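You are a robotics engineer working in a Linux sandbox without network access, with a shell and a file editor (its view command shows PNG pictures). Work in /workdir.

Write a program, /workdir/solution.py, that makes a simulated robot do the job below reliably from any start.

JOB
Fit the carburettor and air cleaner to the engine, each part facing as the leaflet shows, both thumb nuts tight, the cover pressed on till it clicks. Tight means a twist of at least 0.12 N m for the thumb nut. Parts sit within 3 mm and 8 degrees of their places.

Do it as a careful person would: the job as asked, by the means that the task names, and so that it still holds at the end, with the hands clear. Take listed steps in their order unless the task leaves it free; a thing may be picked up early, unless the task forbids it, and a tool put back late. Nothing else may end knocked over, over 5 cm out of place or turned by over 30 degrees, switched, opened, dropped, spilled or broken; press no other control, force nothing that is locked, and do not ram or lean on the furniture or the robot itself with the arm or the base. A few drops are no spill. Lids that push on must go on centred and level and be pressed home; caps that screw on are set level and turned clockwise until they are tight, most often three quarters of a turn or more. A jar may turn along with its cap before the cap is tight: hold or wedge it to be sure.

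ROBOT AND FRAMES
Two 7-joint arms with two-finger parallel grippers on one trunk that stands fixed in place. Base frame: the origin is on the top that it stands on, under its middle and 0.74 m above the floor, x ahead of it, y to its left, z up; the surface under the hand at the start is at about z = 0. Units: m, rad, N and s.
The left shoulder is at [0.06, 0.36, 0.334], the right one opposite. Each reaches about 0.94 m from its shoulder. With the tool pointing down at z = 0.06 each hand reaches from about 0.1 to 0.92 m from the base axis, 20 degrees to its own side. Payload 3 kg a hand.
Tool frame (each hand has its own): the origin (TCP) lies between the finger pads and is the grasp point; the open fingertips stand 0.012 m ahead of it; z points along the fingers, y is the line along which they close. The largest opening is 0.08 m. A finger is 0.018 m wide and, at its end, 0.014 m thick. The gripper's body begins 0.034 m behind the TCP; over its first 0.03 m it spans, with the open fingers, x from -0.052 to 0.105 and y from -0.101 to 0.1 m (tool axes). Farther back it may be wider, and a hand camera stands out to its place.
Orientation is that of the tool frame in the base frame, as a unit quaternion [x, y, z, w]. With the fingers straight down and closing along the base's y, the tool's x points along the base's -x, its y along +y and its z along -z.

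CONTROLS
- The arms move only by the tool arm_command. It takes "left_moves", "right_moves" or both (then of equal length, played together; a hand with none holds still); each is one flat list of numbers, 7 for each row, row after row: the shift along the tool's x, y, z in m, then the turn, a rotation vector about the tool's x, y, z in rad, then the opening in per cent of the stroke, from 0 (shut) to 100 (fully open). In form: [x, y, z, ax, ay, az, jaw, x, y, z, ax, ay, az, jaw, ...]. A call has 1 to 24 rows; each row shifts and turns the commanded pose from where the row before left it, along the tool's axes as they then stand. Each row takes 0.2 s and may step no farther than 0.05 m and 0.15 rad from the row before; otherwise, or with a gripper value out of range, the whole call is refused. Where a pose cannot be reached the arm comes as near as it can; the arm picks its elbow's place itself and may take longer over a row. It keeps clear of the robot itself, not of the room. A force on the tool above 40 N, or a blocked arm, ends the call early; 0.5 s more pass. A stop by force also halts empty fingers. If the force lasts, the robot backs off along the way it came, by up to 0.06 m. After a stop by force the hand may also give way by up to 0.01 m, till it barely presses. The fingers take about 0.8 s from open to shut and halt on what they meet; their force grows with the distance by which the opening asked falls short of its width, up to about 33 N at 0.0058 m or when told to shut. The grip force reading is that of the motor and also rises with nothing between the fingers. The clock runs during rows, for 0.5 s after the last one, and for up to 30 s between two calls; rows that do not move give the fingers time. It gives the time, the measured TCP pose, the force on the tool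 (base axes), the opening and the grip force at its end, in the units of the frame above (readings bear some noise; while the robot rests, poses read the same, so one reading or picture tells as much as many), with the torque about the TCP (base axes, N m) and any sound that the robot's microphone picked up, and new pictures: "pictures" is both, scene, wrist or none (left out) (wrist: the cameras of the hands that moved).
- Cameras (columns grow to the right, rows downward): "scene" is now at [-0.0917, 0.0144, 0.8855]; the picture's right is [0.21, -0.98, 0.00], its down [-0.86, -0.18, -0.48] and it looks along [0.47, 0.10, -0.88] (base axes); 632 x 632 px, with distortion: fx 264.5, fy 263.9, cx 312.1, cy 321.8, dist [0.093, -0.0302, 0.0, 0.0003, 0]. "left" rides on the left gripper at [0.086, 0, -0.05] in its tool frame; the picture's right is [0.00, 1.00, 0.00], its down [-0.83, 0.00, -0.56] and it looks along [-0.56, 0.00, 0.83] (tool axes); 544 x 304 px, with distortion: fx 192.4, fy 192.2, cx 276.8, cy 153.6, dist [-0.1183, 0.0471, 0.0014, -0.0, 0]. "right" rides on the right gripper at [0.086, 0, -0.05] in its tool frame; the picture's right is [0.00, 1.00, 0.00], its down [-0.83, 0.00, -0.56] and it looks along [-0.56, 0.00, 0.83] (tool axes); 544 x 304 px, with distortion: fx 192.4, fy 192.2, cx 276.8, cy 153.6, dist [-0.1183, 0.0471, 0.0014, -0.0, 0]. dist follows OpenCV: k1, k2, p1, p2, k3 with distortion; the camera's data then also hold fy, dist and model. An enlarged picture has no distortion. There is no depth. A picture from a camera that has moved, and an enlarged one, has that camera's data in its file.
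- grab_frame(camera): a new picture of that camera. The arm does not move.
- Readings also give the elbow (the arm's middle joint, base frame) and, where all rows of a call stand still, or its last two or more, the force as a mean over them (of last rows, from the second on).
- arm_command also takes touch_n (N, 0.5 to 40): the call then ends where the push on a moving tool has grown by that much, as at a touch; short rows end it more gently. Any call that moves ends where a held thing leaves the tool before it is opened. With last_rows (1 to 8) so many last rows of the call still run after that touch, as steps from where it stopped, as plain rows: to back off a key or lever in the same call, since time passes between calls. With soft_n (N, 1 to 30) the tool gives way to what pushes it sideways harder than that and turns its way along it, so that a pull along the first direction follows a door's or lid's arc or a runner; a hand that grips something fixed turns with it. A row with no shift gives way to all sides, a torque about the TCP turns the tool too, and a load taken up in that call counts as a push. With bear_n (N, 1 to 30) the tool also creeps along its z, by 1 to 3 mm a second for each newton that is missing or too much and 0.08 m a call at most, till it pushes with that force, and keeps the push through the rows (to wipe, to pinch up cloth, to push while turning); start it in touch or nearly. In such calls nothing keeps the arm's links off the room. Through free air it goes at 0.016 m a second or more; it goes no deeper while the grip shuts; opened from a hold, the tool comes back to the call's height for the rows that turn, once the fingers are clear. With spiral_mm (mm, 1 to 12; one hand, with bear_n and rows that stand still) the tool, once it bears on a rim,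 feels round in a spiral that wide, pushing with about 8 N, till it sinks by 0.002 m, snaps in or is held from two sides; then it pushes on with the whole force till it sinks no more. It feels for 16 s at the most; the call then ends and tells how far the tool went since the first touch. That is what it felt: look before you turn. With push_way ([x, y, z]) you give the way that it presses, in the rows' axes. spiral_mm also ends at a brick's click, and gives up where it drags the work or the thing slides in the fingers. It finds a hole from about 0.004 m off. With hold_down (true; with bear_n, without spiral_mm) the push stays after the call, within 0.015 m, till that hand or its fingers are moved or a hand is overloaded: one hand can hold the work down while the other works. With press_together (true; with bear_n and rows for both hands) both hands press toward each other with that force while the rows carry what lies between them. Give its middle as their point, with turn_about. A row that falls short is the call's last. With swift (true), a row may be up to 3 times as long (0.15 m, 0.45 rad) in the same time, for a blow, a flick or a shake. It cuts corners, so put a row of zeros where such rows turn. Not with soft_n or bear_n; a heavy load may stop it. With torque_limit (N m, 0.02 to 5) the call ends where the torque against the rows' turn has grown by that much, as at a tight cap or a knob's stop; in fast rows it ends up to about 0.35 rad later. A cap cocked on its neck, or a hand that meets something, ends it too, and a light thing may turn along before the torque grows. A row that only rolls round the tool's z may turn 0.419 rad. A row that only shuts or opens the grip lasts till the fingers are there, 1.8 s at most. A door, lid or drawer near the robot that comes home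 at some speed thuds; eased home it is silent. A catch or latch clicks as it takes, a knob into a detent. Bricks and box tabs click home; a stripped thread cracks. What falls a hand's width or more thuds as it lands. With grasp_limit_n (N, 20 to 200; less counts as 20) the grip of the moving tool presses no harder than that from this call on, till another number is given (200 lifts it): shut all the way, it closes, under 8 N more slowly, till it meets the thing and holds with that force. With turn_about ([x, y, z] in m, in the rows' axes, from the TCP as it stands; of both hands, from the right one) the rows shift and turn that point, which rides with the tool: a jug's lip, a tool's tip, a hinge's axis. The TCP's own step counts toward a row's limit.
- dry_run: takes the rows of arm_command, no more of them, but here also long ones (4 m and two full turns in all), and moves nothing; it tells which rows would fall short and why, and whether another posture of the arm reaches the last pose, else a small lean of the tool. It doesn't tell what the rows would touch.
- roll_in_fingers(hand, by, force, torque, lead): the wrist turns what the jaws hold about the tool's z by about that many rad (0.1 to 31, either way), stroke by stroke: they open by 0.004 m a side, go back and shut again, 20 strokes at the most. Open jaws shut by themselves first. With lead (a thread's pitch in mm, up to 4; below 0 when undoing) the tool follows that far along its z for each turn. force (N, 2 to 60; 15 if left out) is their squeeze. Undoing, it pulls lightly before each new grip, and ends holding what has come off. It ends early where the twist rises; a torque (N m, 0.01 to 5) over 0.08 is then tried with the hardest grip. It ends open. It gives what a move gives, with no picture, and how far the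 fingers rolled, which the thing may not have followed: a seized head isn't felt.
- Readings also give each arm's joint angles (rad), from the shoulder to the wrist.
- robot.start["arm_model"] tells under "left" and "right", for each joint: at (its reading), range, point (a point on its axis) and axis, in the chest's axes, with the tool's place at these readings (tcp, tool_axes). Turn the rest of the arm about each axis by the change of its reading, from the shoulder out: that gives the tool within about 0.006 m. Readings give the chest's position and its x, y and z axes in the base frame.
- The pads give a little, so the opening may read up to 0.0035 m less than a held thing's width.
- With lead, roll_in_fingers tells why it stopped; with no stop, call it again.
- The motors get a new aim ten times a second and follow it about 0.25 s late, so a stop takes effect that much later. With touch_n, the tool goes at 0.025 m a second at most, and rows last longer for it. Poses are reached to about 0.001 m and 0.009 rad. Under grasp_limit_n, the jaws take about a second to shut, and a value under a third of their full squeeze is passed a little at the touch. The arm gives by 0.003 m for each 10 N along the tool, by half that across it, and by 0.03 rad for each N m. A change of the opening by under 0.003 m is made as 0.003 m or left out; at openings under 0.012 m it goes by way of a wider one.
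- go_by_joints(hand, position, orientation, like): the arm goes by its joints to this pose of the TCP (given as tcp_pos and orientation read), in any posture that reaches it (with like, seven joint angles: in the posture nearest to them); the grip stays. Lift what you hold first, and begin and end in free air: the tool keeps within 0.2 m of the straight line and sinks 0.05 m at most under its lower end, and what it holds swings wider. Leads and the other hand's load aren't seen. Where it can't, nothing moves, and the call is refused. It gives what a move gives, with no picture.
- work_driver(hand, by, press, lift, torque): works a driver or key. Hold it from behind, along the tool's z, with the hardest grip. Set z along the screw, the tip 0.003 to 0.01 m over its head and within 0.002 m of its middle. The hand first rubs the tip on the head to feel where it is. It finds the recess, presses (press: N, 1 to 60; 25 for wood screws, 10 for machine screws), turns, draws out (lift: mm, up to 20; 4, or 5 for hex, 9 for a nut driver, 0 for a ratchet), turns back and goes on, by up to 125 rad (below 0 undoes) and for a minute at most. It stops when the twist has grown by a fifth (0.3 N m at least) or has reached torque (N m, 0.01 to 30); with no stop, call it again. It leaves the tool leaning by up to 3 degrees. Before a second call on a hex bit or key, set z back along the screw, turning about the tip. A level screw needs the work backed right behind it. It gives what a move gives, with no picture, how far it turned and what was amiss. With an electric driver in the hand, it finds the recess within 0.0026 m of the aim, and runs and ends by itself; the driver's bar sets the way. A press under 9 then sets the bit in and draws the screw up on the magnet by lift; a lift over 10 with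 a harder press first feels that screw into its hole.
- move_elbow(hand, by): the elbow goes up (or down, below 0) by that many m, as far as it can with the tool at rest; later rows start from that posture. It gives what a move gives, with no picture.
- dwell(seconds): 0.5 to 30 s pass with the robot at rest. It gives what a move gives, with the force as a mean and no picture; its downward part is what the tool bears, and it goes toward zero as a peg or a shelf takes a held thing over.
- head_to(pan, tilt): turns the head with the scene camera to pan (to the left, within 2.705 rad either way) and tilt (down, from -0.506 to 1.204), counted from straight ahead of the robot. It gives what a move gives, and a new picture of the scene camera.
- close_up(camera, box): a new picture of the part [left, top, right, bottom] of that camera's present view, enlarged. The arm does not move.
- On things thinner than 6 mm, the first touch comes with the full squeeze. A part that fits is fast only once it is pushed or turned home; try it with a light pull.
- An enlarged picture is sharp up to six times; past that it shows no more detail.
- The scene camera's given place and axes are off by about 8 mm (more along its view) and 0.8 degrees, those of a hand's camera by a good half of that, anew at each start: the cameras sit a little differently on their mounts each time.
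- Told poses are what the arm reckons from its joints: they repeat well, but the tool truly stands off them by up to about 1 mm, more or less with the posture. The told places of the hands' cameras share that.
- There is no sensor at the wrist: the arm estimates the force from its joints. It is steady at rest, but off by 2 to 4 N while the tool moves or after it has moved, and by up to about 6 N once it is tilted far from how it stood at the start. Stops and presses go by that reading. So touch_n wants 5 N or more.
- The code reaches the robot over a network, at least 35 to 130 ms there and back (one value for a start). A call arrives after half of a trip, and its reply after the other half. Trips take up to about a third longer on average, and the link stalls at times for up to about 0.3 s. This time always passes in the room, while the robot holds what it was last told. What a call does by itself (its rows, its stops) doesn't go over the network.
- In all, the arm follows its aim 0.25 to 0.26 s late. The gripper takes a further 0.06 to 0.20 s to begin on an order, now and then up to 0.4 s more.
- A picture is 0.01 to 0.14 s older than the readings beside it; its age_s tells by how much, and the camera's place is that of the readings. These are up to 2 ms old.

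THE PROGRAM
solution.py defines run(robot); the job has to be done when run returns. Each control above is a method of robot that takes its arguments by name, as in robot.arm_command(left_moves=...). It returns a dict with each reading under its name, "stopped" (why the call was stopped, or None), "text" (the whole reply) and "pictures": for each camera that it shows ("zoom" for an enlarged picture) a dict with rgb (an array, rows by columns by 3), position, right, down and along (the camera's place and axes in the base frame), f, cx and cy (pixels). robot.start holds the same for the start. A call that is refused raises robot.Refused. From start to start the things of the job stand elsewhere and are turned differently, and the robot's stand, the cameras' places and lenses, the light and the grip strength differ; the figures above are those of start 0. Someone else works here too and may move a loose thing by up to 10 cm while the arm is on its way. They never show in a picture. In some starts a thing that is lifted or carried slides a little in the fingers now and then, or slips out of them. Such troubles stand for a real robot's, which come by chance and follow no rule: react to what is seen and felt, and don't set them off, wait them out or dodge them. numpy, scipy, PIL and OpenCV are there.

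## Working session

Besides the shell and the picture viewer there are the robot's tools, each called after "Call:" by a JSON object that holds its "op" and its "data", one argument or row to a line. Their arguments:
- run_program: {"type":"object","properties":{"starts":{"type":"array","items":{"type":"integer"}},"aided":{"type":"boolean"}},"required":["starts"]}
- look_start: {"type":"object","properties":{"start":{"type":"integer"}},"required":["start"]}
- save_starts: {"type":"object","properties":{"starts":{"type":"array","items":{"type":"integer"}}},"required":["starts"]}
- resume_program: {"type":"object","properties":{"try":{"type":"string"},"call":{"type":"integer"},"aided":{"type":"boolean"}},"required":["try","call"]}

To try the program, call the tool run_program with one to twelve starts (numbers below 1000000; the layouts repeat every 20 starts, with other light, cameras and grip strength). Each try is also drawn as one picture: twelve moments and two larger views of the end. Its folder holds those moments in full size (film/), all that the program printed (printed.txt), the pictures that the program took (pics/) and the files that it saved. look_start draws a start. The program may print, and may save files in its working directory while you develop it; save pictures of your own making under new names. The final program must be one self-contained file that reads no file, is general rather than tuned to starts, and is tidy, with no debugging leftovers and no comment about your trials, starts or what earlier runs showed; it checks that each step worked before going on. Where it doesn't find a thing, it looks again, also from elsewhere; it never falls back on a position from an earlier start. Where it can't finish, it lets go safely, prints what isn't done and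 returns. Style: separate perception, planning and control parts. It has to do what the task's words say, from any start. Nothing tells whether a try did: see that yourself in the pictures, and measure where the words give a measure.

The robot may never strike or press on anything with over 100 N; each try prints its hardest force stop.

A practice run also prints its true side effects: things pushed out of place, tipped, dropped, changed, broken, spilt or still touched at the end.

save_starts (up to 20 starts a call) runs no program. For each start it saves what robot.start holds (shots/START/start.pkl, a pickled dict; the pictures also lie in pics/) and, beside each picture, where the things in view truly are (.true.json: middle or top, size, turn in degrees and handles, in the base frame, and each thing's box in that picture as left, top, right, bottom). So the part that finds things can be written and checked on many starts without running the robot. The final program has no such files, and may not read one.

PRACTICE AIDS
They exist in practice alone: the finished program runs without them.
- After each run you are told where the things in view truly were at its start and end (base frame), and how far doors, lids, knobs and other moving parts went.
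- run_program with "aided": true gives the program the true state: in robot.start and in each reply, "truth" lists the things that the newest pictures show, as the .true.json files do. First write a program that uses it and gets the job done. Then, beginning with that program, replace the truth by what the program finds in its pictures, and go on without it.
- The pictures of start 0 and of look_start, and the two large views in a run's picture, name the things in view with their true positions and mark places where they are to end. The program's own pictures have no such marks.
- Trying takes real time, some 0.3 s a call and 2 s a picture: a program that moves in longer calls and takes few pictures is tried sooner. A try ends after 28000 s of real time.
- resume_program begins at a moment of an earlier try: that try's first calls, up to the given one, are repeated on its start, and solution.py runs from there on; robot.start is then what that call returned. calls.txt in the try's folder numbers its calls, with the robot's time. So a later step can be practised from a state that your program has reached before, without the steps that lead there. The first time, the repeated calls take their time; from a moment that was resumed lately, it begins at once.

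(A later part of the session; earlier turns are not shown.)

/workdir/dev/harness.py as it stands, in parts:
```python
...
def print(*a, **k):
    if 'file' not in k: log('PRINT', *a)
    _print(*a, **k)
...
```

```bash
cd /workdir; cat dev/harness.py dev/x2.py dev/build.sh dev/lg.sh dev/vw.py dev/off.py
```

```text
# ---------------- development harness (not part of the final program) ----------------
import pickle, time, traceback, os, sys
np.set_printoptions(precision=1, suppress=True, linewidth=220)
START = int(os.getcwd().rsplit('start', 1)[-1]) if 'start' in os.getcwd() else -1
VIEWS, STATE = [], {'t': 0.0, 'truth': None, 'job': None}
NAMES = {'gasket': 'intake gasket', 'carburettor': 'new carburettor', 'filter element': 'pleated element', 'engine': 'short engine'}
def log(*a):
    with open('log.txt', 'a') as f: print('%6.1f' % STATE['t'], *a, file=f)
def extra(r):
    skip = ('time_s', 'left_', 'right_', 'chest', 'head', 'left joints', 'right joints', 'truth')
    return ' | '.join(l for l in r['text'].split('\n') if l and not l.startswith(skip))[:400]
class Spy:
    def __init__(s, robot): s.r, s.start, s.Refused, s.n = robot, robot.start, robot.Refused, 0
    def __getattr__(s, name):
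        def call(**k):
            s.n += 1
            try: r = getattr(s.r, name)(**k)
            except s.Refused as e:
                log('#%d' % s.n, name, 'REFUSED', e); raise
            STATE['t'] = r.get('time_s', STATE['t'])
            if name == 'close_up': STATE['truth'] = r.get('truth'); return r
            if name == 'dry_run':
                if 'every row is in reach' not in r['text']: log('#%d' % s.n, 'DRY', r['text'][:500].replace('\n', ' | '))
                return r
            if s.n == 1: log(sorted(r))
            side = k.get('hand') or ('left' if 'left_moves' in k else 'right')
            o = {a: b for a, b in k.items() if a not in ('left_moves', 'right_moves', 'hand', 'position', 'orientation', 'like')}
            log('#%d' % s.n, side[0], name[:3], len(k.get(side + '_moves', [])) // 7, o or '', 'p', np.array(r[side + '_tcp_pos']) * 1000, 'F', np.array(r[side + '_force']),
                'w %.1f g %.0f' % (r[side + '_gripper_width'] * 1000, r[side + '_grip_force']), 'q', np.array(r[side + '_joint angles']), extra(r))
            return r
        return call
_look = Hand.look
def look(self, *a, **k):
    v = _look(self, *a, **k); v.index = len(VIEWS); v.truth = STATE['truth']
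    VIEWS.append(dict(jpg=cv2.imencode('.png', v.rgb, [cv2.IMWRITE_PNG_COMPRESSION, 1])[1], f=v.focal, cx=v.centre[0], cy=v.centre[1], tool=self.pose, width=self.opening, mount=self.mount,
                      side=self.side, tag=sys._getframe(1).f_code.co_name, truth=v.truth, t=STATE['t'], fits=[]))
    return v
Hand.look = look
DEPTH = [0]
def spy_fit(fn):
    def call(shape, views, *a, **k):
        DEPTH[0] += 1
        try: s = fn(shape, views, *a, **k)
        finally: DEPTH[0] -= 1
        if DEPTH[0] == 0:
            v = views[-1] if isinstance(views, list) else views
            c = apply(s.pose, shape.middle[None])[0]; msg = ''
            ts = [t for t in v.truth or [] if t['name'] == NAMES.get(shape.name, shape.name)]
            if ts:
                t = min(ts, key=lambda t: np.linalg.norm(c - t['centre'])); tc = np.array(t['centre'])
                if shape.name == 'engine': tc += (0, -0.005, 0.008)
                if shape is BAFFLE: tc[2] -= 0.0112
                if shape is CARBURETTOR: tc -= s.pose[:3, :3] @ np.array([-0.002, -0.0075, 0])
                msg = 'ERR %s true tilt %s yaw %s' % ((c - tc) * 1000, t['tilt'], t['yaw'])
            log('   v%d' % v.index, sys._getframe(1).f_code.co_name, fn.__name__, shape.name, 'sup %.2f col %.2f' % (s.support, s.colour), c * 1000, 'tilt %.1f yaw %.1f' % (tilt(s.pose) / DEG, heading(s.pose) / DEG), msg)
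            screens = k.get('screens', next((x for x in a if isinstance(x, list) and x and isinstance(x[0], tuple)), ()))
            VIEWS[v.index]['fits'].append((shape.name if shape.name != 'engine' else len(STATE['job'].scene.stack()), s.pose, s.support, s.colour, screens))
        return s
    return call
match, identify, track, settle, refine = map(spy_fit, (match, identify, track, settle, refine))
_solve_mount = solve_mount
def solve_mount(views, flanges):
    r = _solve_mount(views, flanges); log('MOUNT', step_between(CAMERA_MOUNT, r[0]) * 1000, 'flange', r[1][:3, 3] * 1000, 'yaw %.2f' % (heading(r[1]) / DEG), 'misfit', r[2] * 1000)
    return r
_approach = Job.approach
def approach(self, part, fetch):
    log('PLAN', part.shape.name, fetch.side, 'angle', fetch.grip.angle, 'relpitch %.0f tilt %.0f cost %.2f' % (180 - tilt(fetch.hold) / DEG, 180 - tilt(part.pose @ fetch.hold) / DEG, fetch.cost), fetch.joints)
    return _approach(self, part, fetch)
Job.approach = approach
_init = Job.__init__
def init(self, robot): _init(self, robot); STATE['job'] = self
Job.__init__ = init
_fit = Job.fit
def fit(self, step):
    log('=====', step.shape.name, 'cpu %.1f' % time.process_time(), 'real %.0f' % (time.time() - T0))
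    try: return _fit(self, step)
    finally: pickle.dump(VIEWS, open('views.pkl', 'wb'))
Job.fit = fit
_print = print
def print(*a, **k):
    if 'file' not in k: log('PRINT', *a)
    _print(*a, **k)
T0 = time.time()
_run = run
def run(robot):
    try: _run(Spy(robot))
    except Exception:
        log(traceback.format_exc()); _print(traceback.format_exc()[-300:])
    log('END cpu %.1f' % time.process_time(), 'real %.0f' % (time.time() - T0))
    pickle.dump(VIEWS, open('views.pkl', 'wb'))
# no nuts; zoom on the leaflet
LEAFLET[:] = [s for s in LEAFLET if s.shape is not NUT]
_search = Job.search
def search(self, parts):
    _search(self, parts)
    if len(parts) > 1:
        self.park(self.hand.side); self.parked.discard(self.hand.side)
        robot = self.hand.robot; p = robot.start['pictures']['scene']; y = self.scene.bench[1, 3]
        pts = np.array([(x, y + dy, z) for x, z in ((.55, 0), (.73, .27)) for dy in (-.22, .25)]) - p['position']
        c = pts @ np.array([p['right'], p['down'], p['along']]).T; px = c[:, :2] / c[:, 2:] * p['f'] + (p['cx'], p['cy'])
        lo, hi = px.min(0), px.max(0)
        im = robot.close_up(camera='scene', box=[int(v) for v in (*lo, *hi)])['pictures']['zoom']['rgb']
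        cv2.imwrite('leaflet.png', im[..., ::-1])
Job.search = search
#!/bin/bash
# build.sh final | build.sh [extra files]
cd /workdir
if [ "$1" = final ]; then cat src/[a-f]_*.py > solution.py; else cat src/[a-f]_*.py dev/harness.py "$@" > solution.py; fi
python3 -c "import ast;ast.parse(open('/workdir/solution.py').read())" && wc -l solution.py
#!/bin/bash
# lg.sh RUN_START [from] [to]  compact log between sim times
sed 's/ q \[[^]]*\]//; s/  */ /g; s/stopped in row/STOP row/; s/the force on the tool changed by as much as was asked.*/touch/; s/true tilt.*//' /workdir/runs/$1/log.txt | awk -v a=${2:-0} -v b=${3:-9999} '($1+0>=a && $1+0<=b) || $1+0==0' | cut -c1-${W:-200}
# vw.py RUN cols idx... : views with their fitted models
exec(open('/workdir/dev/off.py').read())
BY={s.name:s for s in SH.values()}
STEPS=list(LEAFLET)
def load(run):
    STEPS[:]=[s for s in LEAFLET if s.shape is not NUT or '= thumb nut' in open(f'/workdir/runs/{run}/log.txt').read()]
    V=pickle.load(open(f'/workdir/runs/{run}/views.pkl','rb'))
    for d in V: d['rgb']=cv2.imdecode(d['jpg'],1)
    return V
def view(d): return View(d,d['tool'],d['width'],d['mount'])
def panel(d,t,size=400,plain=False):
    v=view(d)
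    if d['fits'] and not plain:
        name,pose,sup,col,scr=d['fits'][-1]; im,_=overlay(v,BY[name] if name in BY else assembly(tuple(STEPS[:name])),pose,2,scr); t+=' %s %.2f %.2f'%(name,sup,col)
    else: im=cv2.resize(v.rgb,None,fx=2,fy=2,interpolation=cv2.INTER_CUBIC)
    out=cv2.resize(im,(size,size*9//16),interpolation=cv2.INTER_AREA)
    return label(out,t+' '+d['tag'])
if __name__=='__main__':
    cols=int(sys.argv[1]); ims=[]
    for a in sys.argv[2:]:
        if '_' in a: V=load(a); run=a.split('start')[1]
        else: ims.append(panel(V[int(a.rstrip('p'))],f'{run}/{a}',min(1600//cols,800),a.endswith('p')))
    tile(ims,cols)
import pickle,sys,time,glob
exec(''.join(open(f'/workdir/src/{n}.py').read() for n in('a_geometry','b_catalogue','c_perception','d_planning')))
np.set_printoptions(precision=2,suppress=True,linewidth=170)
SH={'intake gasket':GASKET,'insulator block':INSULATOR,'baffle plate':BAFFLE,'new carburettor':CARBURETTOR,'filter base':BASE,'thumb nut':NUT,'pleated element':ELEMENT,'pre-filter sleeve':SLEEVE,'filter cover':COVER,'short engine':ENGINE}
def mk(z,mount=None): return View(z,frame(z['p'],z['R']),z['width'],CAMERA_MOUNT if mount is None else mount)
def overlay(view,shape,pose,up=2,screens=()):
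    im=cv2.resize(view.rgb,None,fx=up,fy=up,interpolation=cv2.INTER_CUBIC)
    e=visible_edges(shape,pose,view,screens); px,n=project_edges(view,inverse(view.camera)@pose,e)
    pixel=view.pixel_size(pose[:3,3]); off,f=nearest_edges(view,px,n,max(0.7e-3/pixel,1.5)); g=max(1,.35e-3/pixel)
    for p,o,k in zip(px,off,f): cv2.circle(im,tuple(np.round(((p+.5)*up-.5)*16).astype(int)),20,(0,255,255) if k and abs(o)<1.3*g else (255,0,255),-1,cv2.LINE_AA,4)
    return im,(px+.5)*up
def crop(im,px,size=300,pad=0.12):
    lo,hi=px.min(0),px.max(0); c=(lo+hi)/2; h=max(hi-lo)*(.5+pad); s=size/2/h
    return cv2.warpAffine(im,np.array([[s,0,size/2-s*c[0]],[0,s,size/2-s*c[1]]]),(size,size),flags=cv2.INTER_AREA)
def tile(ims,cols,name='pics/a.png'):
    ims=list(ims)
    while len(ims)%cols: ims.append(ims[0]*0)
    cv2.imwrite('/workdir/'+name,np.vstack([np.hstack(ims[k:k+cols]) for k in range(0,len(ims),cols)])[...,::-1])
def label(im,t):
    im=im.copy(); cv2.putText(im,t,(3,13),0,0.45,(0,0,0),3); cv2.putText(im,t,(3,13),0,0.45,(255,255,255),1); return im
```

```bash
cd /workdir; python3 - <<'E'
import cv2,glob,numpy as np
fs=sorted(glob.glob('runs/017_*/leaflet.png'))
ims=[cv2.imread(f) for f in fs]
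print([i.shape for i in ims])
ims=[cv2.resize(i,(520,300)) for i in ims]
while len(ims)%3: ims.append(ims[0]*0)
cv2.imwrite('pics/a.png',np.vstack([np.hstack(ims[k:k+3]) for k in range(0,len(ims),3)]))
E
cat dev/t11.py; cat dev/t4.py; cat dev/dimfit.py
```

```text
[(632, 632, 3), (632, 632, 3), (632, 632, 3), (632, 632, 3), (632, 632, 3), (632, 632, 3), (632, 632, 3), (632, 632, 3), (632, 632, 3), (632, 632, 3), (632, 632, 3), (632, 632, 3)]
import sys; args=sys.argv[1:]; sys.argv=sys.argv[:1]
exec(open('/workdir/dev/vw.py').read().split("if __name__")[0])
Y={0:.15,10:.15,4:-.05,19:-.15}
import os
if not os.path.exists('dev/cal.pkl'):
    C=[]
    for s in (40,41,42,44,48,49,50,53,54,55,58,59):
        V=load(f'017_start{s}')
        for side in ('right','left'):
            cal=[d for d in V if d['side']==side and d['fits'] and d['fits'][-1][0]==0 and d['tag']=='look_at' and np.allclose(d['mount'],CAMERA_MOUNT)]
            chk=[d for d in V if d['side']==side and d['fits'] and d['tag']=='look_at' and d['fits'][-1][0] in('gasket','baffle plate','pre-filter sleeve','filter element') and d['fits'][-1][1][2,3]<.03 and d['fits'][-1][2]>.8 and tilt(d['fits'][-1][1])<.02]
            C.append((s,side,cal,chk))
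    pickle.dump(C,open('dev/cal.pkl','wb'))
C=pickle.load(open('dev/cal.pkl','rb'))
UP=np.array([8e-3,8e-3,8e-3,.012,.012,.1]); TIGHT=np.array([.5e-3]*3+[.004]*3)
for s,side,cal,chk in C:
    true=shift(.375,Y.get(s%20,.05),.098)@turn(z=-np.pi/2); out='%d %s'%(s,side[0])
    views=[view(d) for d in cal]
    for mode in ('old','new'):
        if mode=='old': fl=[d['fits'][-1][1] for d in cal]
        else: fl=[match(ENGINE,v,[true@shift(.003,.004,0)@turn(z=a) for a in(-.06,0,.06)],.03,UP).pose for v in views]
        m,f,mis=solve_mount(views,fl)
        if mode=='new':
            out+=' (%.1f)'%(mis.max()*1000)
            for _ in range(2):
                for v in views: v.mount=m
                fl=[refine(ENGINE,[v],f,TIGHT).pose for v in views]
                m,f,mis=solve_mount(views,fl)
        zs=[]
        for d in chk:
            v=view(d); v.mount=m; sh=BY[d['fits'][-1][0]]; g=v.camera@inverse(d['tool']@d['mount'])@d['fits'][-1][1]
            zs.append(refine(sh,[v],g).pose[2,3]*1000-(19 if sh.height<.002 else 10))
        out+=' | %s mis %.1f f %s z %s'%(np.round(step_between(CAMERA_MOUNT,m)[:3]*1000,1),mis.max()*1000,np.round((f-true)[:3,3]*1000,1),np.round(np.mean(zs),1) if zs else '-')
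    print(out)
exec(open('/workdir/dev/off.py').read())
L=pickle.load(open('dev/layouts.pkl','rb'))
def scene_of(n):
    T=L[n]; y0=[t for t in T if t['name']=='filter base'][0]['centre'][1]+.195; y0=round(y0*20)/20
    sc=Scene(); sc.engine=sc.bench=shift(.375,y0,.098)@turn(z=-np.pi/2)
    for name,sh in SH.items():
        ts=[t for t in T if t['name']==name]
        for part,t in zip([p for p in sc.parts if p.shape is sh],ts):
            c=np.array(t['centre'])
            if sh is BAFFLE: c[2]=.02
            lean=turn(y=-t['tilt']*DEG) if c[0]<.4 else turn(y=t['tilt']*DEG)
            if sh in(COVER,ELEMENT) and abs(c[1]-y0)>.37 and .25<c[0]<.5: lean=turn(x=t['tilt']*DEG)
            if sh is NUT and t['tilt']>60: part.pose=frame(c)@turn(z=t['yaw']*DEG)@ON_SIDE@frame(-sh.middle); continue
            part.pose=frame(c)@lean@turn(z=t['yaw']*DEG)@frame(-sh.middle)
    return sc
if __name__=='__main__':
  for n in map(int,sys.argv[1:]):
    sc=scene_of(n); pl=Planner(pickle.load(open(f'shots/{n}/start.pkl','rb')),sc); print('layout',n)
    for step,part in zip(LEAFLET,sc.parts):
        if part.pose is None: print('  missing',step.shape.name); part.pose=sc.seat(step); part.step=step; continue
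        t0=time.time(); seat=sc.seat(step)
        r=next(pl.transfers(part,[seat@t for t in twins(step.shape)],(step.guided-step.level)*MM),None)
        if r:
            f=r; d=pl.delivery(f.side,part,f.grip,f.hold,[seat@t for t in twins(step.shape)],(step.guided-step.level)*MM); g=part.pose@f.hold
            print('  %-17s %.1fs %-5s ang %3d relpitch %3.0f tilt %2.0f cost %.2f+%.2f drop %2.0f back %3.0f'%(step.shape.name,time.time()-t0,f.side,f.grip.angle,180-tilt(f.hold)/DEG,180-tilt(g)/DEG,f.cost,d.cost,d.drop*1000,np.linalg.norm((d.gate-d.goal@f.hold)[:2,3])*1000),f.joints.round(1))
        else: print('  %-17s %.1fs NONE'%(step.shape.name,time.time()-t0))
        part.pose=seat; part.step=step
# joint fit of poses and shape dimensions on stored views
import sys; sys.argv=sys.argv[:1]
exec(open('/workdir/dev/vw.py').read().split("if __name__")[0])
def dimfit(make,p0,data,names,prior=1.0,rounds=(1.5,1.2,1,.8,.7,.6,.6),level=False):
    p=np.array(p0,float); poses=[d[1] for d in data]; n=len(p)
    for reach in rounds:
        sh=make(*p); H=np.zeros((n+6*len(data),)*2); g=np.zeros(len(H)); rs=[]
        alt=[make(*(p+np.eye(n)[k]*0.01)) for k in range(n)]
        for i,(v,_,scr,*known) in enumerate(data):
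            e=visible_edges(replace(sh,edges=[sh.edges],height=sh.height/MM,shafts=[]),poses[i],v,scr)
            idx=[np.argmin(np.linalg.norm(sh.edges[:,[0,1,3,4,5]]-r[[0,1,3,4,5]],axis=1)+.2*np.abs(sh.edges[:,2]-r[2])) for r in e]
            low=(sh.edges[idx,2]-e[:,2])>1e-6
            rel=inverse(v.camera)@poses[i]; px,nr=project_edges(v,rel,e); pix=v.pixel_size(poses[i][:3,3])
            o,f=nearest_edges(v,px,nr,max(reach*MM/pix,1.5)); J=np.zeros((len(e),len(H)))
            for k,a in enumerate(alt):
                if len(a.edges)!=len(sh.edges): continue
                q=a.edges[idx,:3].copy(); q[:,2]-=low*a.edges[idx,6]
                J[:,k]=((v.project(apply(rel,q))-px)*nr).sum(1)/0.01
            for k in range(6):
                J[:,n+6*i+k]=((v.project(apply(inverse(v.camera)@nudged(poses[i],np.eye(6)[k]*1e-5),e[:,:3]))-px)*nr).sum(1)/1e-5
            sg=max(.5,.12*MM/pix); w=f/(1+(o/(sg*(1+reach)))**2)/sg**2*.3
            H+=J.T@(J*w[:,None]); g+=J.T@(w*o); rs.append(np.mean(np.minimum(np.abs(o[f])*pix/MM,.5)))
            sp=np.array([3e-3]*3+[.05]*3); d=np.zeros(6)
            if known: sp=np.array([1e-3,1e-3,3e-4,1e-4,1e-4,.05]); d[2]=known[0]-poses[i][2,3]; d[3:5]=step_between(poses[i],levelled(poses[i],0))[3:5]
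            s=slice(n+6*i,n+6*i+6); H[s,s]+=np.diag(sp**-2); g[s]+=d*sp**-2
        H[:n,:n]+=np.eye(n)/prior**2; g[:n]+=(np.array(p0)-p)/prior**2
        x=np.linalg.solve(H,g); p+=x[:n]; poses=[nudged(q,x[n+6*i:n+6*i+6]) for i,q in enumerate(poses)]
    sd=np.sqrt(np.diag(np.linalg.inv(H)))[:n]
    print(' '.join('%s=%.2f(%.2f)'%t for t in zip(names.split(),p,sd)),'\n rms',np.array(rs))
    for q in poses: print('  ',q[:3,3]*1000,'tilt %.1f'%(tilt(q)/DEG),end='')
    print(); return p,poses
def pickviews(runs,name,tags=None,minsup=.6):
    out=[]
    for run in runs:
        for k,d in enumerate(load(run)):
            for f in d['fits'][-1:]:
                if f[0]==name and f[2]>minsup and (tags is None or d['tag'] in tags): out.append((view(d),f[1],f[4],d['tag'],run,k))
    return out
```

View /workdir/pics/a.png

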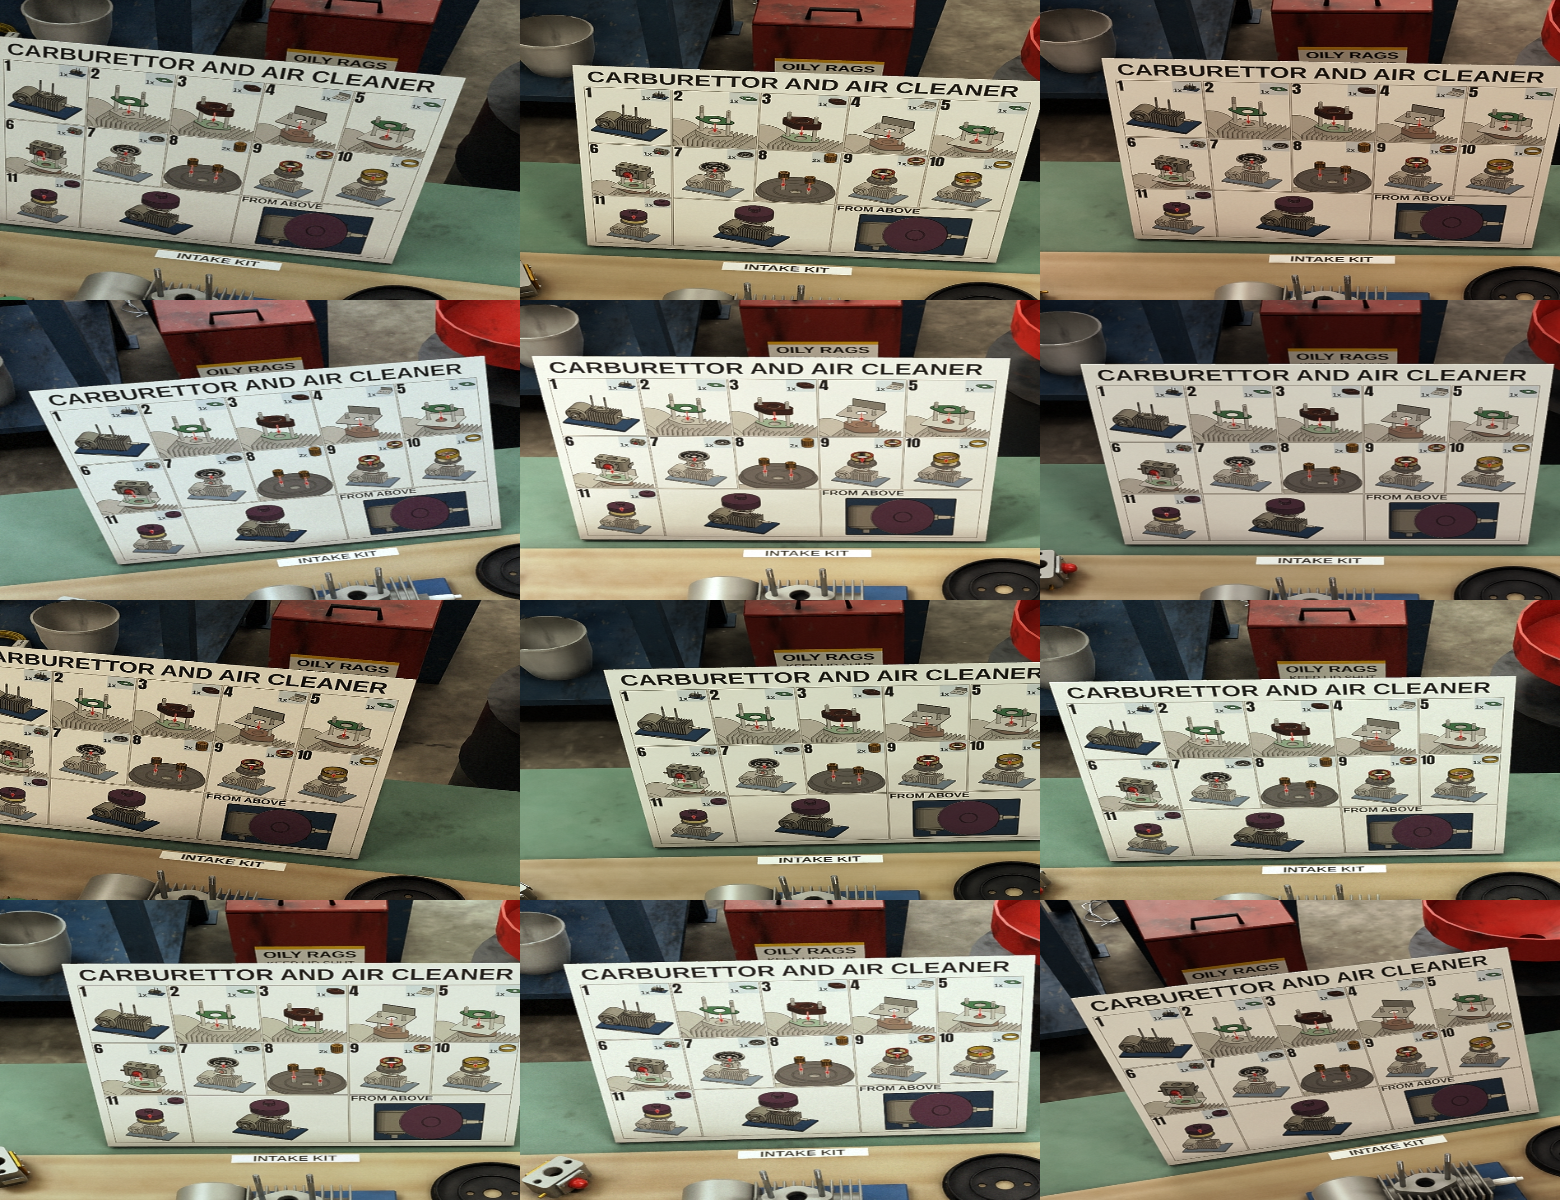

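```bash
cd /workdir; for s in 50 58 42; do echo == $s; awk '/===== carburettor/,/===== filter base/' runs/017_start$s/log.txt | sed 's/ q \[[^]]*\]//; s/  */ /g' | grep -E "PLAN|PRINT|pick|DRY|REFUSED" | cut -c1-190 | head -22; done
```

```text
== 50
 193.7 PLAN carburettor left angle 90 relpitch 0 tilt 0 cost 0.30 [-0.1 -0.5 -0. 2.6 -0. 1. -0.4]
 197.7 v59 pick track carburettor sup 0.86 col 0.37 [439.3 401.9 27. ] tilt 1.0 yaw 71.0 ERR [ 1.8 -0.4 0.1] true tilt 0 yaw 71.0
 199.1 v60 pick track carburettor sup 0.97 col 0.07 [438.9 402. 27.8] tilt 0.0 yaw 71.2 ERR [ 1.3 -0.3 0.8] true tilt 0 yaw 71.0
 199.1 v60 pick refine carburettor sup 0.84 col 0.07 [438.9 402.1 27.7] tilt 0.5 yaw 71.2 ERR [ 1.4 -0.2 0.8] true tilt 0 yaw 71.0
 199.1 v60 pick settle carburettor sup 0.86 col 0.07 [438.7 402.2 27.9] tilt 0.0 yaw -108.6 ERR [-11.8 8.5 0.9] true tilt 0 yaw 71.0
 199.1 PRINT carburettor: it lies otherwise than it seemed
 202.0 PLAN carburettor left angle 90 relpitch 0 tilt 0 cost 0.30 [-0.1 -0.5 -0. 2.6 -0. 1. -0.4]
 204.7 v61 pick track carburettor sup 0.84 col 0.39 [439.4 401.9 27.4] tilt 1.0 yaw 71.1 ERR [ 1.8 -0.4 0.5] true tilt 0 yaw 71.0
 204.7 PRINT carburettor: it lies otherwise than it seemed
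 207.3 PLAN carburettor left angle 90 relpitch 0 tilt 1 cost 0.30 [-0.1 -0.5 -0. 2.6 0. 1. -0.5]
 210.0 v62 pick track carburettor sup 0.83 col 0.36 [439.6 402.3 27.3] tilt 0.9 yaw 71.1 ERR [ 2.1 -0.1 0.4] true tilt 0 yaw 71.0
 211.4 v63 pick track carburettor sup 0.97 col 0.06 [438.9 402.1 27.8] tilt 0.6 yaw -108.6 ERR [-11.6 8.4 0.7] true tilt 0 yaw 71.0
 211.4 PRINT carburettor: it lies otherwise than it seemed
 214.5 PLAN carburettor left angle 90 relpitch 0 tilt 1 cost 0.31 [-0.1 -0.5 -0. 2.6 -0. 1. -0.4]
 217.1 v64 pick track carburettor sup 0.82 col 0.34 [438.9 402.1 27.4] tilt 0.0 yaw 71.6 ERR [ 1.3 -0.2 0.4] true tilt 0 yaw 71.0
 217.1 PRINT carburettor: it lies otherwise than it seemed
 219.7 PLAN carburettor left angle 90 relpitch 0 tilt 0 cost 0.30 [-0.1 -0.5 -0. 2.6 -0. 1. -0.4]
 222.3 v65 pick track carburettor sup 0.82 col 0.33 [439.1 402.3 27.6] tilt 0.0 yaw 71.5 ERR [1.6 0. 0.6] true tilt 0 yaw 71.0
 223.7 v66 pick track carburettor sup 0.95 col 0.06 [438.8 402.1 27.7] tilt 0.0 yaw 71.5 ERR [ 1.3 -0.2 0.7] true tilt 0 yaw 71.0
 223.7 v66 pick refine carburettor sup 0.85 col 0.06 [439.3 402. 27.4] tilt 0.9 yaw 71.0 ERR [ 1.7 -0.3 0.5] true tilt 0 yaw 71.0
 223.7 v66 pick settle carburettor sup 0.83 col 0.06 [439. 402.2 27.6] tilt 0.0 yaw 71.5 ERR [ 1.5 -0.1 0.6] true tilt 0 yaw 71.0
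 229.6 PRINT carburettor: the arm met something
== 58
 188.4 PLAN carburettor left angle 90 relpitch 0 tilt 0 cost 0.33 [ 0.2 -0.4 -0.1 2.5 -0. 1. -1.9]
 198.0 v59 pick track carburettor sup 0.89 col 0.75 [466.2 282.9 26.8] tilt 0.0 yaw -33.4 ERR [ 0.4 -2.3 -0.2] true tilt 0 yaw -33.0
 199.4 v60 pick track carburettor sup 0.95 col 0.38 [465.8 283.4 27.2] tilt 0.0 yaw -33.3 ERR [ 0. -1.8 0.2] true tilt 0 yaw -33.0
 199.4 v60 pick refine carburettor sup 0.90 col 0.38 [465.7 283.3 27.3] tilt 0.9 yaw -33.8 ERR [-0.2 -1.9 0.4] true tilt 0 yaw -33.0
 199.4 v60 pick settle carburettor sup 0.90 col 0.38 [465.9 283.4 27.3] tilt 0.0 yaw 146.7 ERR [11.7 8.6 0.3] true tilt 0 yaw -33.0
 199.4 PRINT carburettor: it lies otherwise than it seemed
 202.8 PLAN carburettor left angle 90 relpitch 0 tilt 0 cost 0.33 [ 0.2 -0.4 -0.1 2.5 -0. 1. -1.9]
 205.5 v61 pick track carburettor sup 0.88 col 0.75 [465.8 283.4 26.9] tilt 0.0 yaw -33.4 ERR [ 0.1 -1.8 -0.1] true tilt 0 yaw -33.0
 205.5 PRINT carburettor: it lies otherwise than it seemed
 208.2 PLAN carburettor left angle 90 relpitch 0 tilt 0 cost 0.33 [ 0.2 -0.4 -0.1 2.5 -0. 1. -1.9]
 210.9 v62 pick track carburettor sup 0.90 col 0.76 [465.8 283.3 26.9] tilt 0.0 yaw -33.2 ERR [ 0. -1.8 -0.1] true tilt 0 yaw -33.0
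 212.3 v63 pick track carburettor sup 0.96 col 0.40 [465.7 283.7 26.9] tilt 0.0 yaw 146.7 ERR [11.5 8.8 -0.1] true tilt 0 yaw -33.0
 212.3 PRINT carburettor: it lies otherwise than it seemed
 215.3 PLAN carburettor left angle 90 relpitch 0 tilt 0 cost 0.33 [ 0.2 -0.4 -0.1 2.5 -0. 1. -1.9]
 218.1 v64 pick track carburettor sup 0.86 col 0.73 [465.8 283.5 26.8] tilt 0.0 yaw -33.3 ERR [ 0. -1.6 -0.2] true tilt 0 yaw -33.0
 218.1 PRINT carburettor: it lies otherwise than it seemed
 220.8 PLAN carburettor left angle 90 relpitch 0 tilt 0 cost 0.33 [ 0.2 -0.4 -0.1 2.5 -0. 1. -1.9]
 223.5 v65 pick track carburettor sup 0.92 col 0.78 [465.8 283.6 27.2] tilt 0.9 yaw -33.7 ERR [-0.1 -1.5 0.3] true tilt 0 yaw -33.0
 224.9 v66 pick track carburettor sup 0.93 col 0.37 [465.9 283.3 26.6] tilt 0.0 yaw -33.6 ERR [ 0. -1.8 -0.4] true tilt 0 yaw -33.0
 224.9 v66 pick refine carburettor sup 0.91 col 0.37 [465.6 283.1 26.6] tilt 0.9 yaw -33.5 ERR [-0.2 -2.1 -0.3] true tilt 0 yaw -33.0
 224.9 v66 pick settle carburettor sup 0.89 col 0.37 [465.9 283.4 26.7] tilt 0.0 yaw 146.6 ERR [11.7 8.5 -0.3] true tilt 0 yaw -33.0
 224.9 PRINT carburettor: it lies otherwise than it seemed
== 42
 176.1 PLAN carburettor left angle 90 relpitch 0 tilt 5 cost 0.49 [-0.2 -0.6 0.2 2.8 0.1 0.9 -0. ]
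 180.3 v56 pick track carburettor sup 0.91 col 0.39 [420.8 367.4 29.4] tilt 0.0 yaw 95.3 ERR [0.5 1.1 2.4] true tilt 0 yaw 95.0
 181.6 v57 pick track carburettor sup 0.92 col 0.34 [420.7 368.2 30. ] tilt 0.0 yaw 95.6 ERR [0.4 1.9 3. ] true tilt 0 yaw 95.0
 181.6 v57 pick refine carburettor sup 0.81 col 0.34 [420.5 367.7 30.1] tilt 0.6 yaw 95.4 ERR [0.2 1.4 3.2] true tilt 0 yaw 95.0
 181.6 v57 pick settle carburettor sup 0.84 col 0.34 [420.1 367.7 30.4] tilt 0.0 yaw -84.8 ERR [-15.5 4. 3.4] true tilt 0 yaw 95.0
 181.6 PRINT carburettor: it lies otherwise than it seemed
 184.5 PLAN carburettor left angle 90 relpitch 0 tilt 0 cost 0.34 [-0.1 -0.6 0.1 2.7 0. 1. 0. ]
 187.1 v58 pick track carburettor sup 0.86 col 0.44 [421.1 367.5 29.5] tilt 0.0 yaw 95.2 ERR [0.8 1.2 2.5] true tilt 0 yaw 95.0
 187.1 PRINT carburettor: it lies otherwise than it seemed
 189.6 PLAN carburettor left angle 90 relpitch 0 tilt 0 cost 0.33 [-0.1 -0.5 0.1 2.7 0.1 1. 0. ]
 192.1 v59 pick track carburettor sup 0.87 col 0.45 [420.8 367.9 29.3] tilt 0.0 yaw 95.3 ERR [0.4 1.5 2.3] true tilt 0 yaw 95.0
 193.5 v60 pick track carburettor sup 0.95 col 0.34 [421.1 367.6 29.9] tilt 0.0 yaw 95.1 ERR [0.7 1.3 2.9] true tilt 0 yaw 95.0
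 193.5 v60 pick refine carburettor sup 0.80 col 0.34 [420.5 367.6 30.2] tilt 0.7 yaw 94.9 ERR [0.2 1.3 3.3] true tilt 0 yaw 95.0
 193.5 v60 pick settle carburettor sup 0.86 col 0.34 [420.2 367.6 30.4] tilt 0.0 yaw 95.2 ERR [-0.2 1.3 3.4] true tilt 0 yaw 95.0
 214.5 PRINT NOT SEATED
```

```bash
cd /workdir; awk '/===== insulator/,/END/' runs/017_start48/log.txt | sed 's/  */ /g' | cut -c1-260 | head -40
```

```text
 76.0 ===== insulator block cpu 5.3 real 133
 76.0 PLAN insulator block left angle -27 relpitch 42 tilt 28 cost 3.30 [ 1.6 0.7 -2.1 2.4 0.5 1.7 -0.6]
 80.7 #75 l go_ 0 p [377.2 450. 300.2] F [-1.9 1.2 -0.6] w 46.6 g 0 q [ 1.6 0.8 -2.1 2.4 0.5 1.7 -0.6] 
 80.7 #76 DRY left hand would fall short: row 9 (row 9: the arm would meet the robot's body; short by 0.019 m and 0.0 rad; no clear posture reaches the last pose from here; it does with the tool turned by [-0.209, 0.122, 0.07] rad about the base axes)
 80.7 PLAN insulator block left angle 0 relpitch 42 tilt 34 cost 3.53 [ 1.4 0.6 -2.1 2.4 0.6 1.7 -0.3]
 81.9 #77 l go_ 0 p [362. 493.8 300.7] F [-3.3 0.8 -1. ] w 46.6 g 0 q [ 1.4 0.7 -2.1 2.4 0.6 1.8 -0.4] 
 81.9 #78 DRY left hand would fall short: row 9 (row 9: the arm would meet the robot's body; short by 0.024 m and 0.0 rad; no clear posture reaches the last pose from here; it does with the tool turned by [-0.262, 0.035, 0.052] rad about the base axes)
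 81.9 PLAN insulator block left angle 0 relpitch 52 tilt 43 cost 3.59 [-0.3 -0.2 -0.3 2.4 0.2 1.7 0.1]
 85.7 #79 l go_ 0 p [359.5 497.7 299.7] F [-2.8 0.1 0.5] w 46.6 g 0 q [-0.3 -0.2 -0.3 2.4 0.2 1.7 0.1] 
 87.7 #81 l arm 7 p [240.2 443.7 83. ] F [-2.7 2.2 0.1] w 54.6 g 0 q [-0.3 0. -0.4 2.9 0.3 1. -0.2] 
 87.7 v39 pick track insulator block sup 0.87 col 1.00 [206.5 385.8 14.1] tilt 19.1 yaw 51.0 ERR [7.5 8.8 2.1] true tilt 12 yaw 58.0
 87.7 PRINT insulator block: it lies otherwise than it seemed
 91.0 #83 l arm 13 p [359.8 497.1 299.7] F [-3.4 0.9 -0.7] w 54.6 g 0 q [-0.3 -0.2 -0.3 2.4 0.2 1.7 0.1] 
 91.0 PLAN insulator block left angle -27 relpitch 52 tilt 37 cost 3.74 [ 0.5 -0.3 -0.9 2.4 -0. 1.6 0.1]
 93.3 #84 l go_ 0 p [376.7 453.4 300.1] F [-2.2 2.7 -0.7] w 54.6 g 0 q [ 0.5 -0.3 -0.8 2.4 -0. 1.6 0.1] 
 95.3 #86 l arm 7 p [248. 415.6 87.1] F [-1. 1.5 0.1] w 54.6 g 0 q [ 0.5 -0.1 -0.9 2.9 0.1 0.9 -0.1] 
 95.3 v40 pick track insulator block sup 0.27 col 0.00 [204.4 365.9 23. ] tilt 12.6 yaw 62.0 ERR [42.4 35.9 15. ] true tilt 0 yaw 78.0
 95.3 PRINT insulator block: it is no longer where it was
 98.8 #88 l arm 13 p [376.9 452.3 300.2] F [-3.1 1.9 0. ] w 54.6 g 0 q [ 0.5 -0.3 -0.8 2.4 -0. 1.6 0.1] 
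 101.9 #89 l go_ 0 p [300.5 659.7 379.8] F [-1.4 1.6 0.5] w 54.6 g 0 q [-0.9 -0.5 0. 2.5 0. 1.2 -0. ] 
 104.7 #90 r go_ 0 p [ 364.5 -192.8 419.9] F [ 0.9 -1.7 0.6] w 80.1 g 0 q [ 0.3 -0.5 0.1 2.3 0.2 1.7 0.4] 
 104.7 v42 seek identify insulator block sup 0.47 col 0.01 [ 505.9 -343.8 26.8] tilt 16.7 yaw 47.4 ERR [ 343.9 -673.8 18.8] true tilt 0 yaw 78.0
 107.9 #93 r go_ 0 p [ 299.6 -660.1 380.2] F [ 1.1 -0.2 0.3] w 80.1 g 0 q [-0.9 -0.5 0. 2.5 0. 1.2 -0. ] 
 110.3 #94 l go_ 0 p [364.6 286.9 419.6] F [-0.4 1.3 1.2] w 54.6 g 0 q [ 0. -0.5 0.1 2.3 0.1 1.7 0.1] 
 110.3 v44 seek identify insulator block sup 0.97 col 1.00 [160.6 329.6 9.1] tilt 0.0 yaw 77.7 ERR [-1.4 -0.4 1.1] true tilt 0 yaw 78.0
 112.5 #97 l go_ 0 p [252.7 301.4 235.7] F [ 0. 1.4 -0.5] w 54.6 g 0 q [ 0.2 -0.6 0.1 2.8 0. 1.5 -0. ] 
 112.5 v45 inspect track insulator block sup 0.92 col 1.00 [161.5 330.3 5.9] tilt 0.0 yaw 77.7 ERR [-0.5 0.3 -2.1] true tilt 0 yaw 78.0
 112.5 PRINT insulator block: there is no way to take hold of it
 113.5 #99 l go_ 0 p [254.1 303.6 232.9] F [-1.4 3. 0.5] w 54.6 g 0 q [ 0.2 -0.6 0.1 2.8 0. 1.4 -0. ] 
 113.5 v46 inspect track insulator block sup 0.94 col 1.00 [161.4 330.3 6.3] tilt 0.0 yaw 77.7 ERR [-0.6 0.3 -1.7] true tilt 0 yaw 78.0
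 113.5 PRINT insulator block: there is no way to take hold of it
 114.6 #101 l go_ 0 p [254. 303.6 233. ] F [-1.4 3.1 0.5] w 54.6 g 0 q [ 0.2 -0.6 0.1 2.8 0. 1.4 -0. ] 
 114.6 v47 inspect track insulator block sup 0.94 col 1.00 [161.3 330.2 6.3] tilt 0.0 yaw 77.7 ERR [-0.7 0.2 -1.7] true tilt 0 yaw 78.0
 114.6 PRINT insulator block: there is no way to take hold of it
 115.6 #103 l go_ 0 p [253.9 302.8 233.5] F [-1.8 2.8 0.4] w 54.6 g 0 q [ 0.2 -0.6 0.1 2.8 0. 1.4 -0. ] 
 115.6 v48 inspect track insulator block sup 0.92 col 1.00 [161.3 330.1 6.2] tilt 0.0 yaw 77.8 ERR [-0.7 0.1 -1.8] true tilt 0 yaw 78.0
 115.6 PRINT insulator block: there is no way to take hold of it
 116.7 #105 l go_ 0 p [253.9 303. 233.3] F [-1.8 2.7 0.6] w 54.6 g 0 q [ 0.2 -0.6 0.1 2.8 0. 1.4 -0. ] 
 116.7 v49 inspect track insulator block sup 0.93 col 1.00 [161.3 330.2 5.8] tilt 0.0 yaw 77.7 ERR [-0.7 0.2 -2.2] true tilt 0 yaw 78.0
 116.7 PRINT insulator block: there is no way to take hold of it
```

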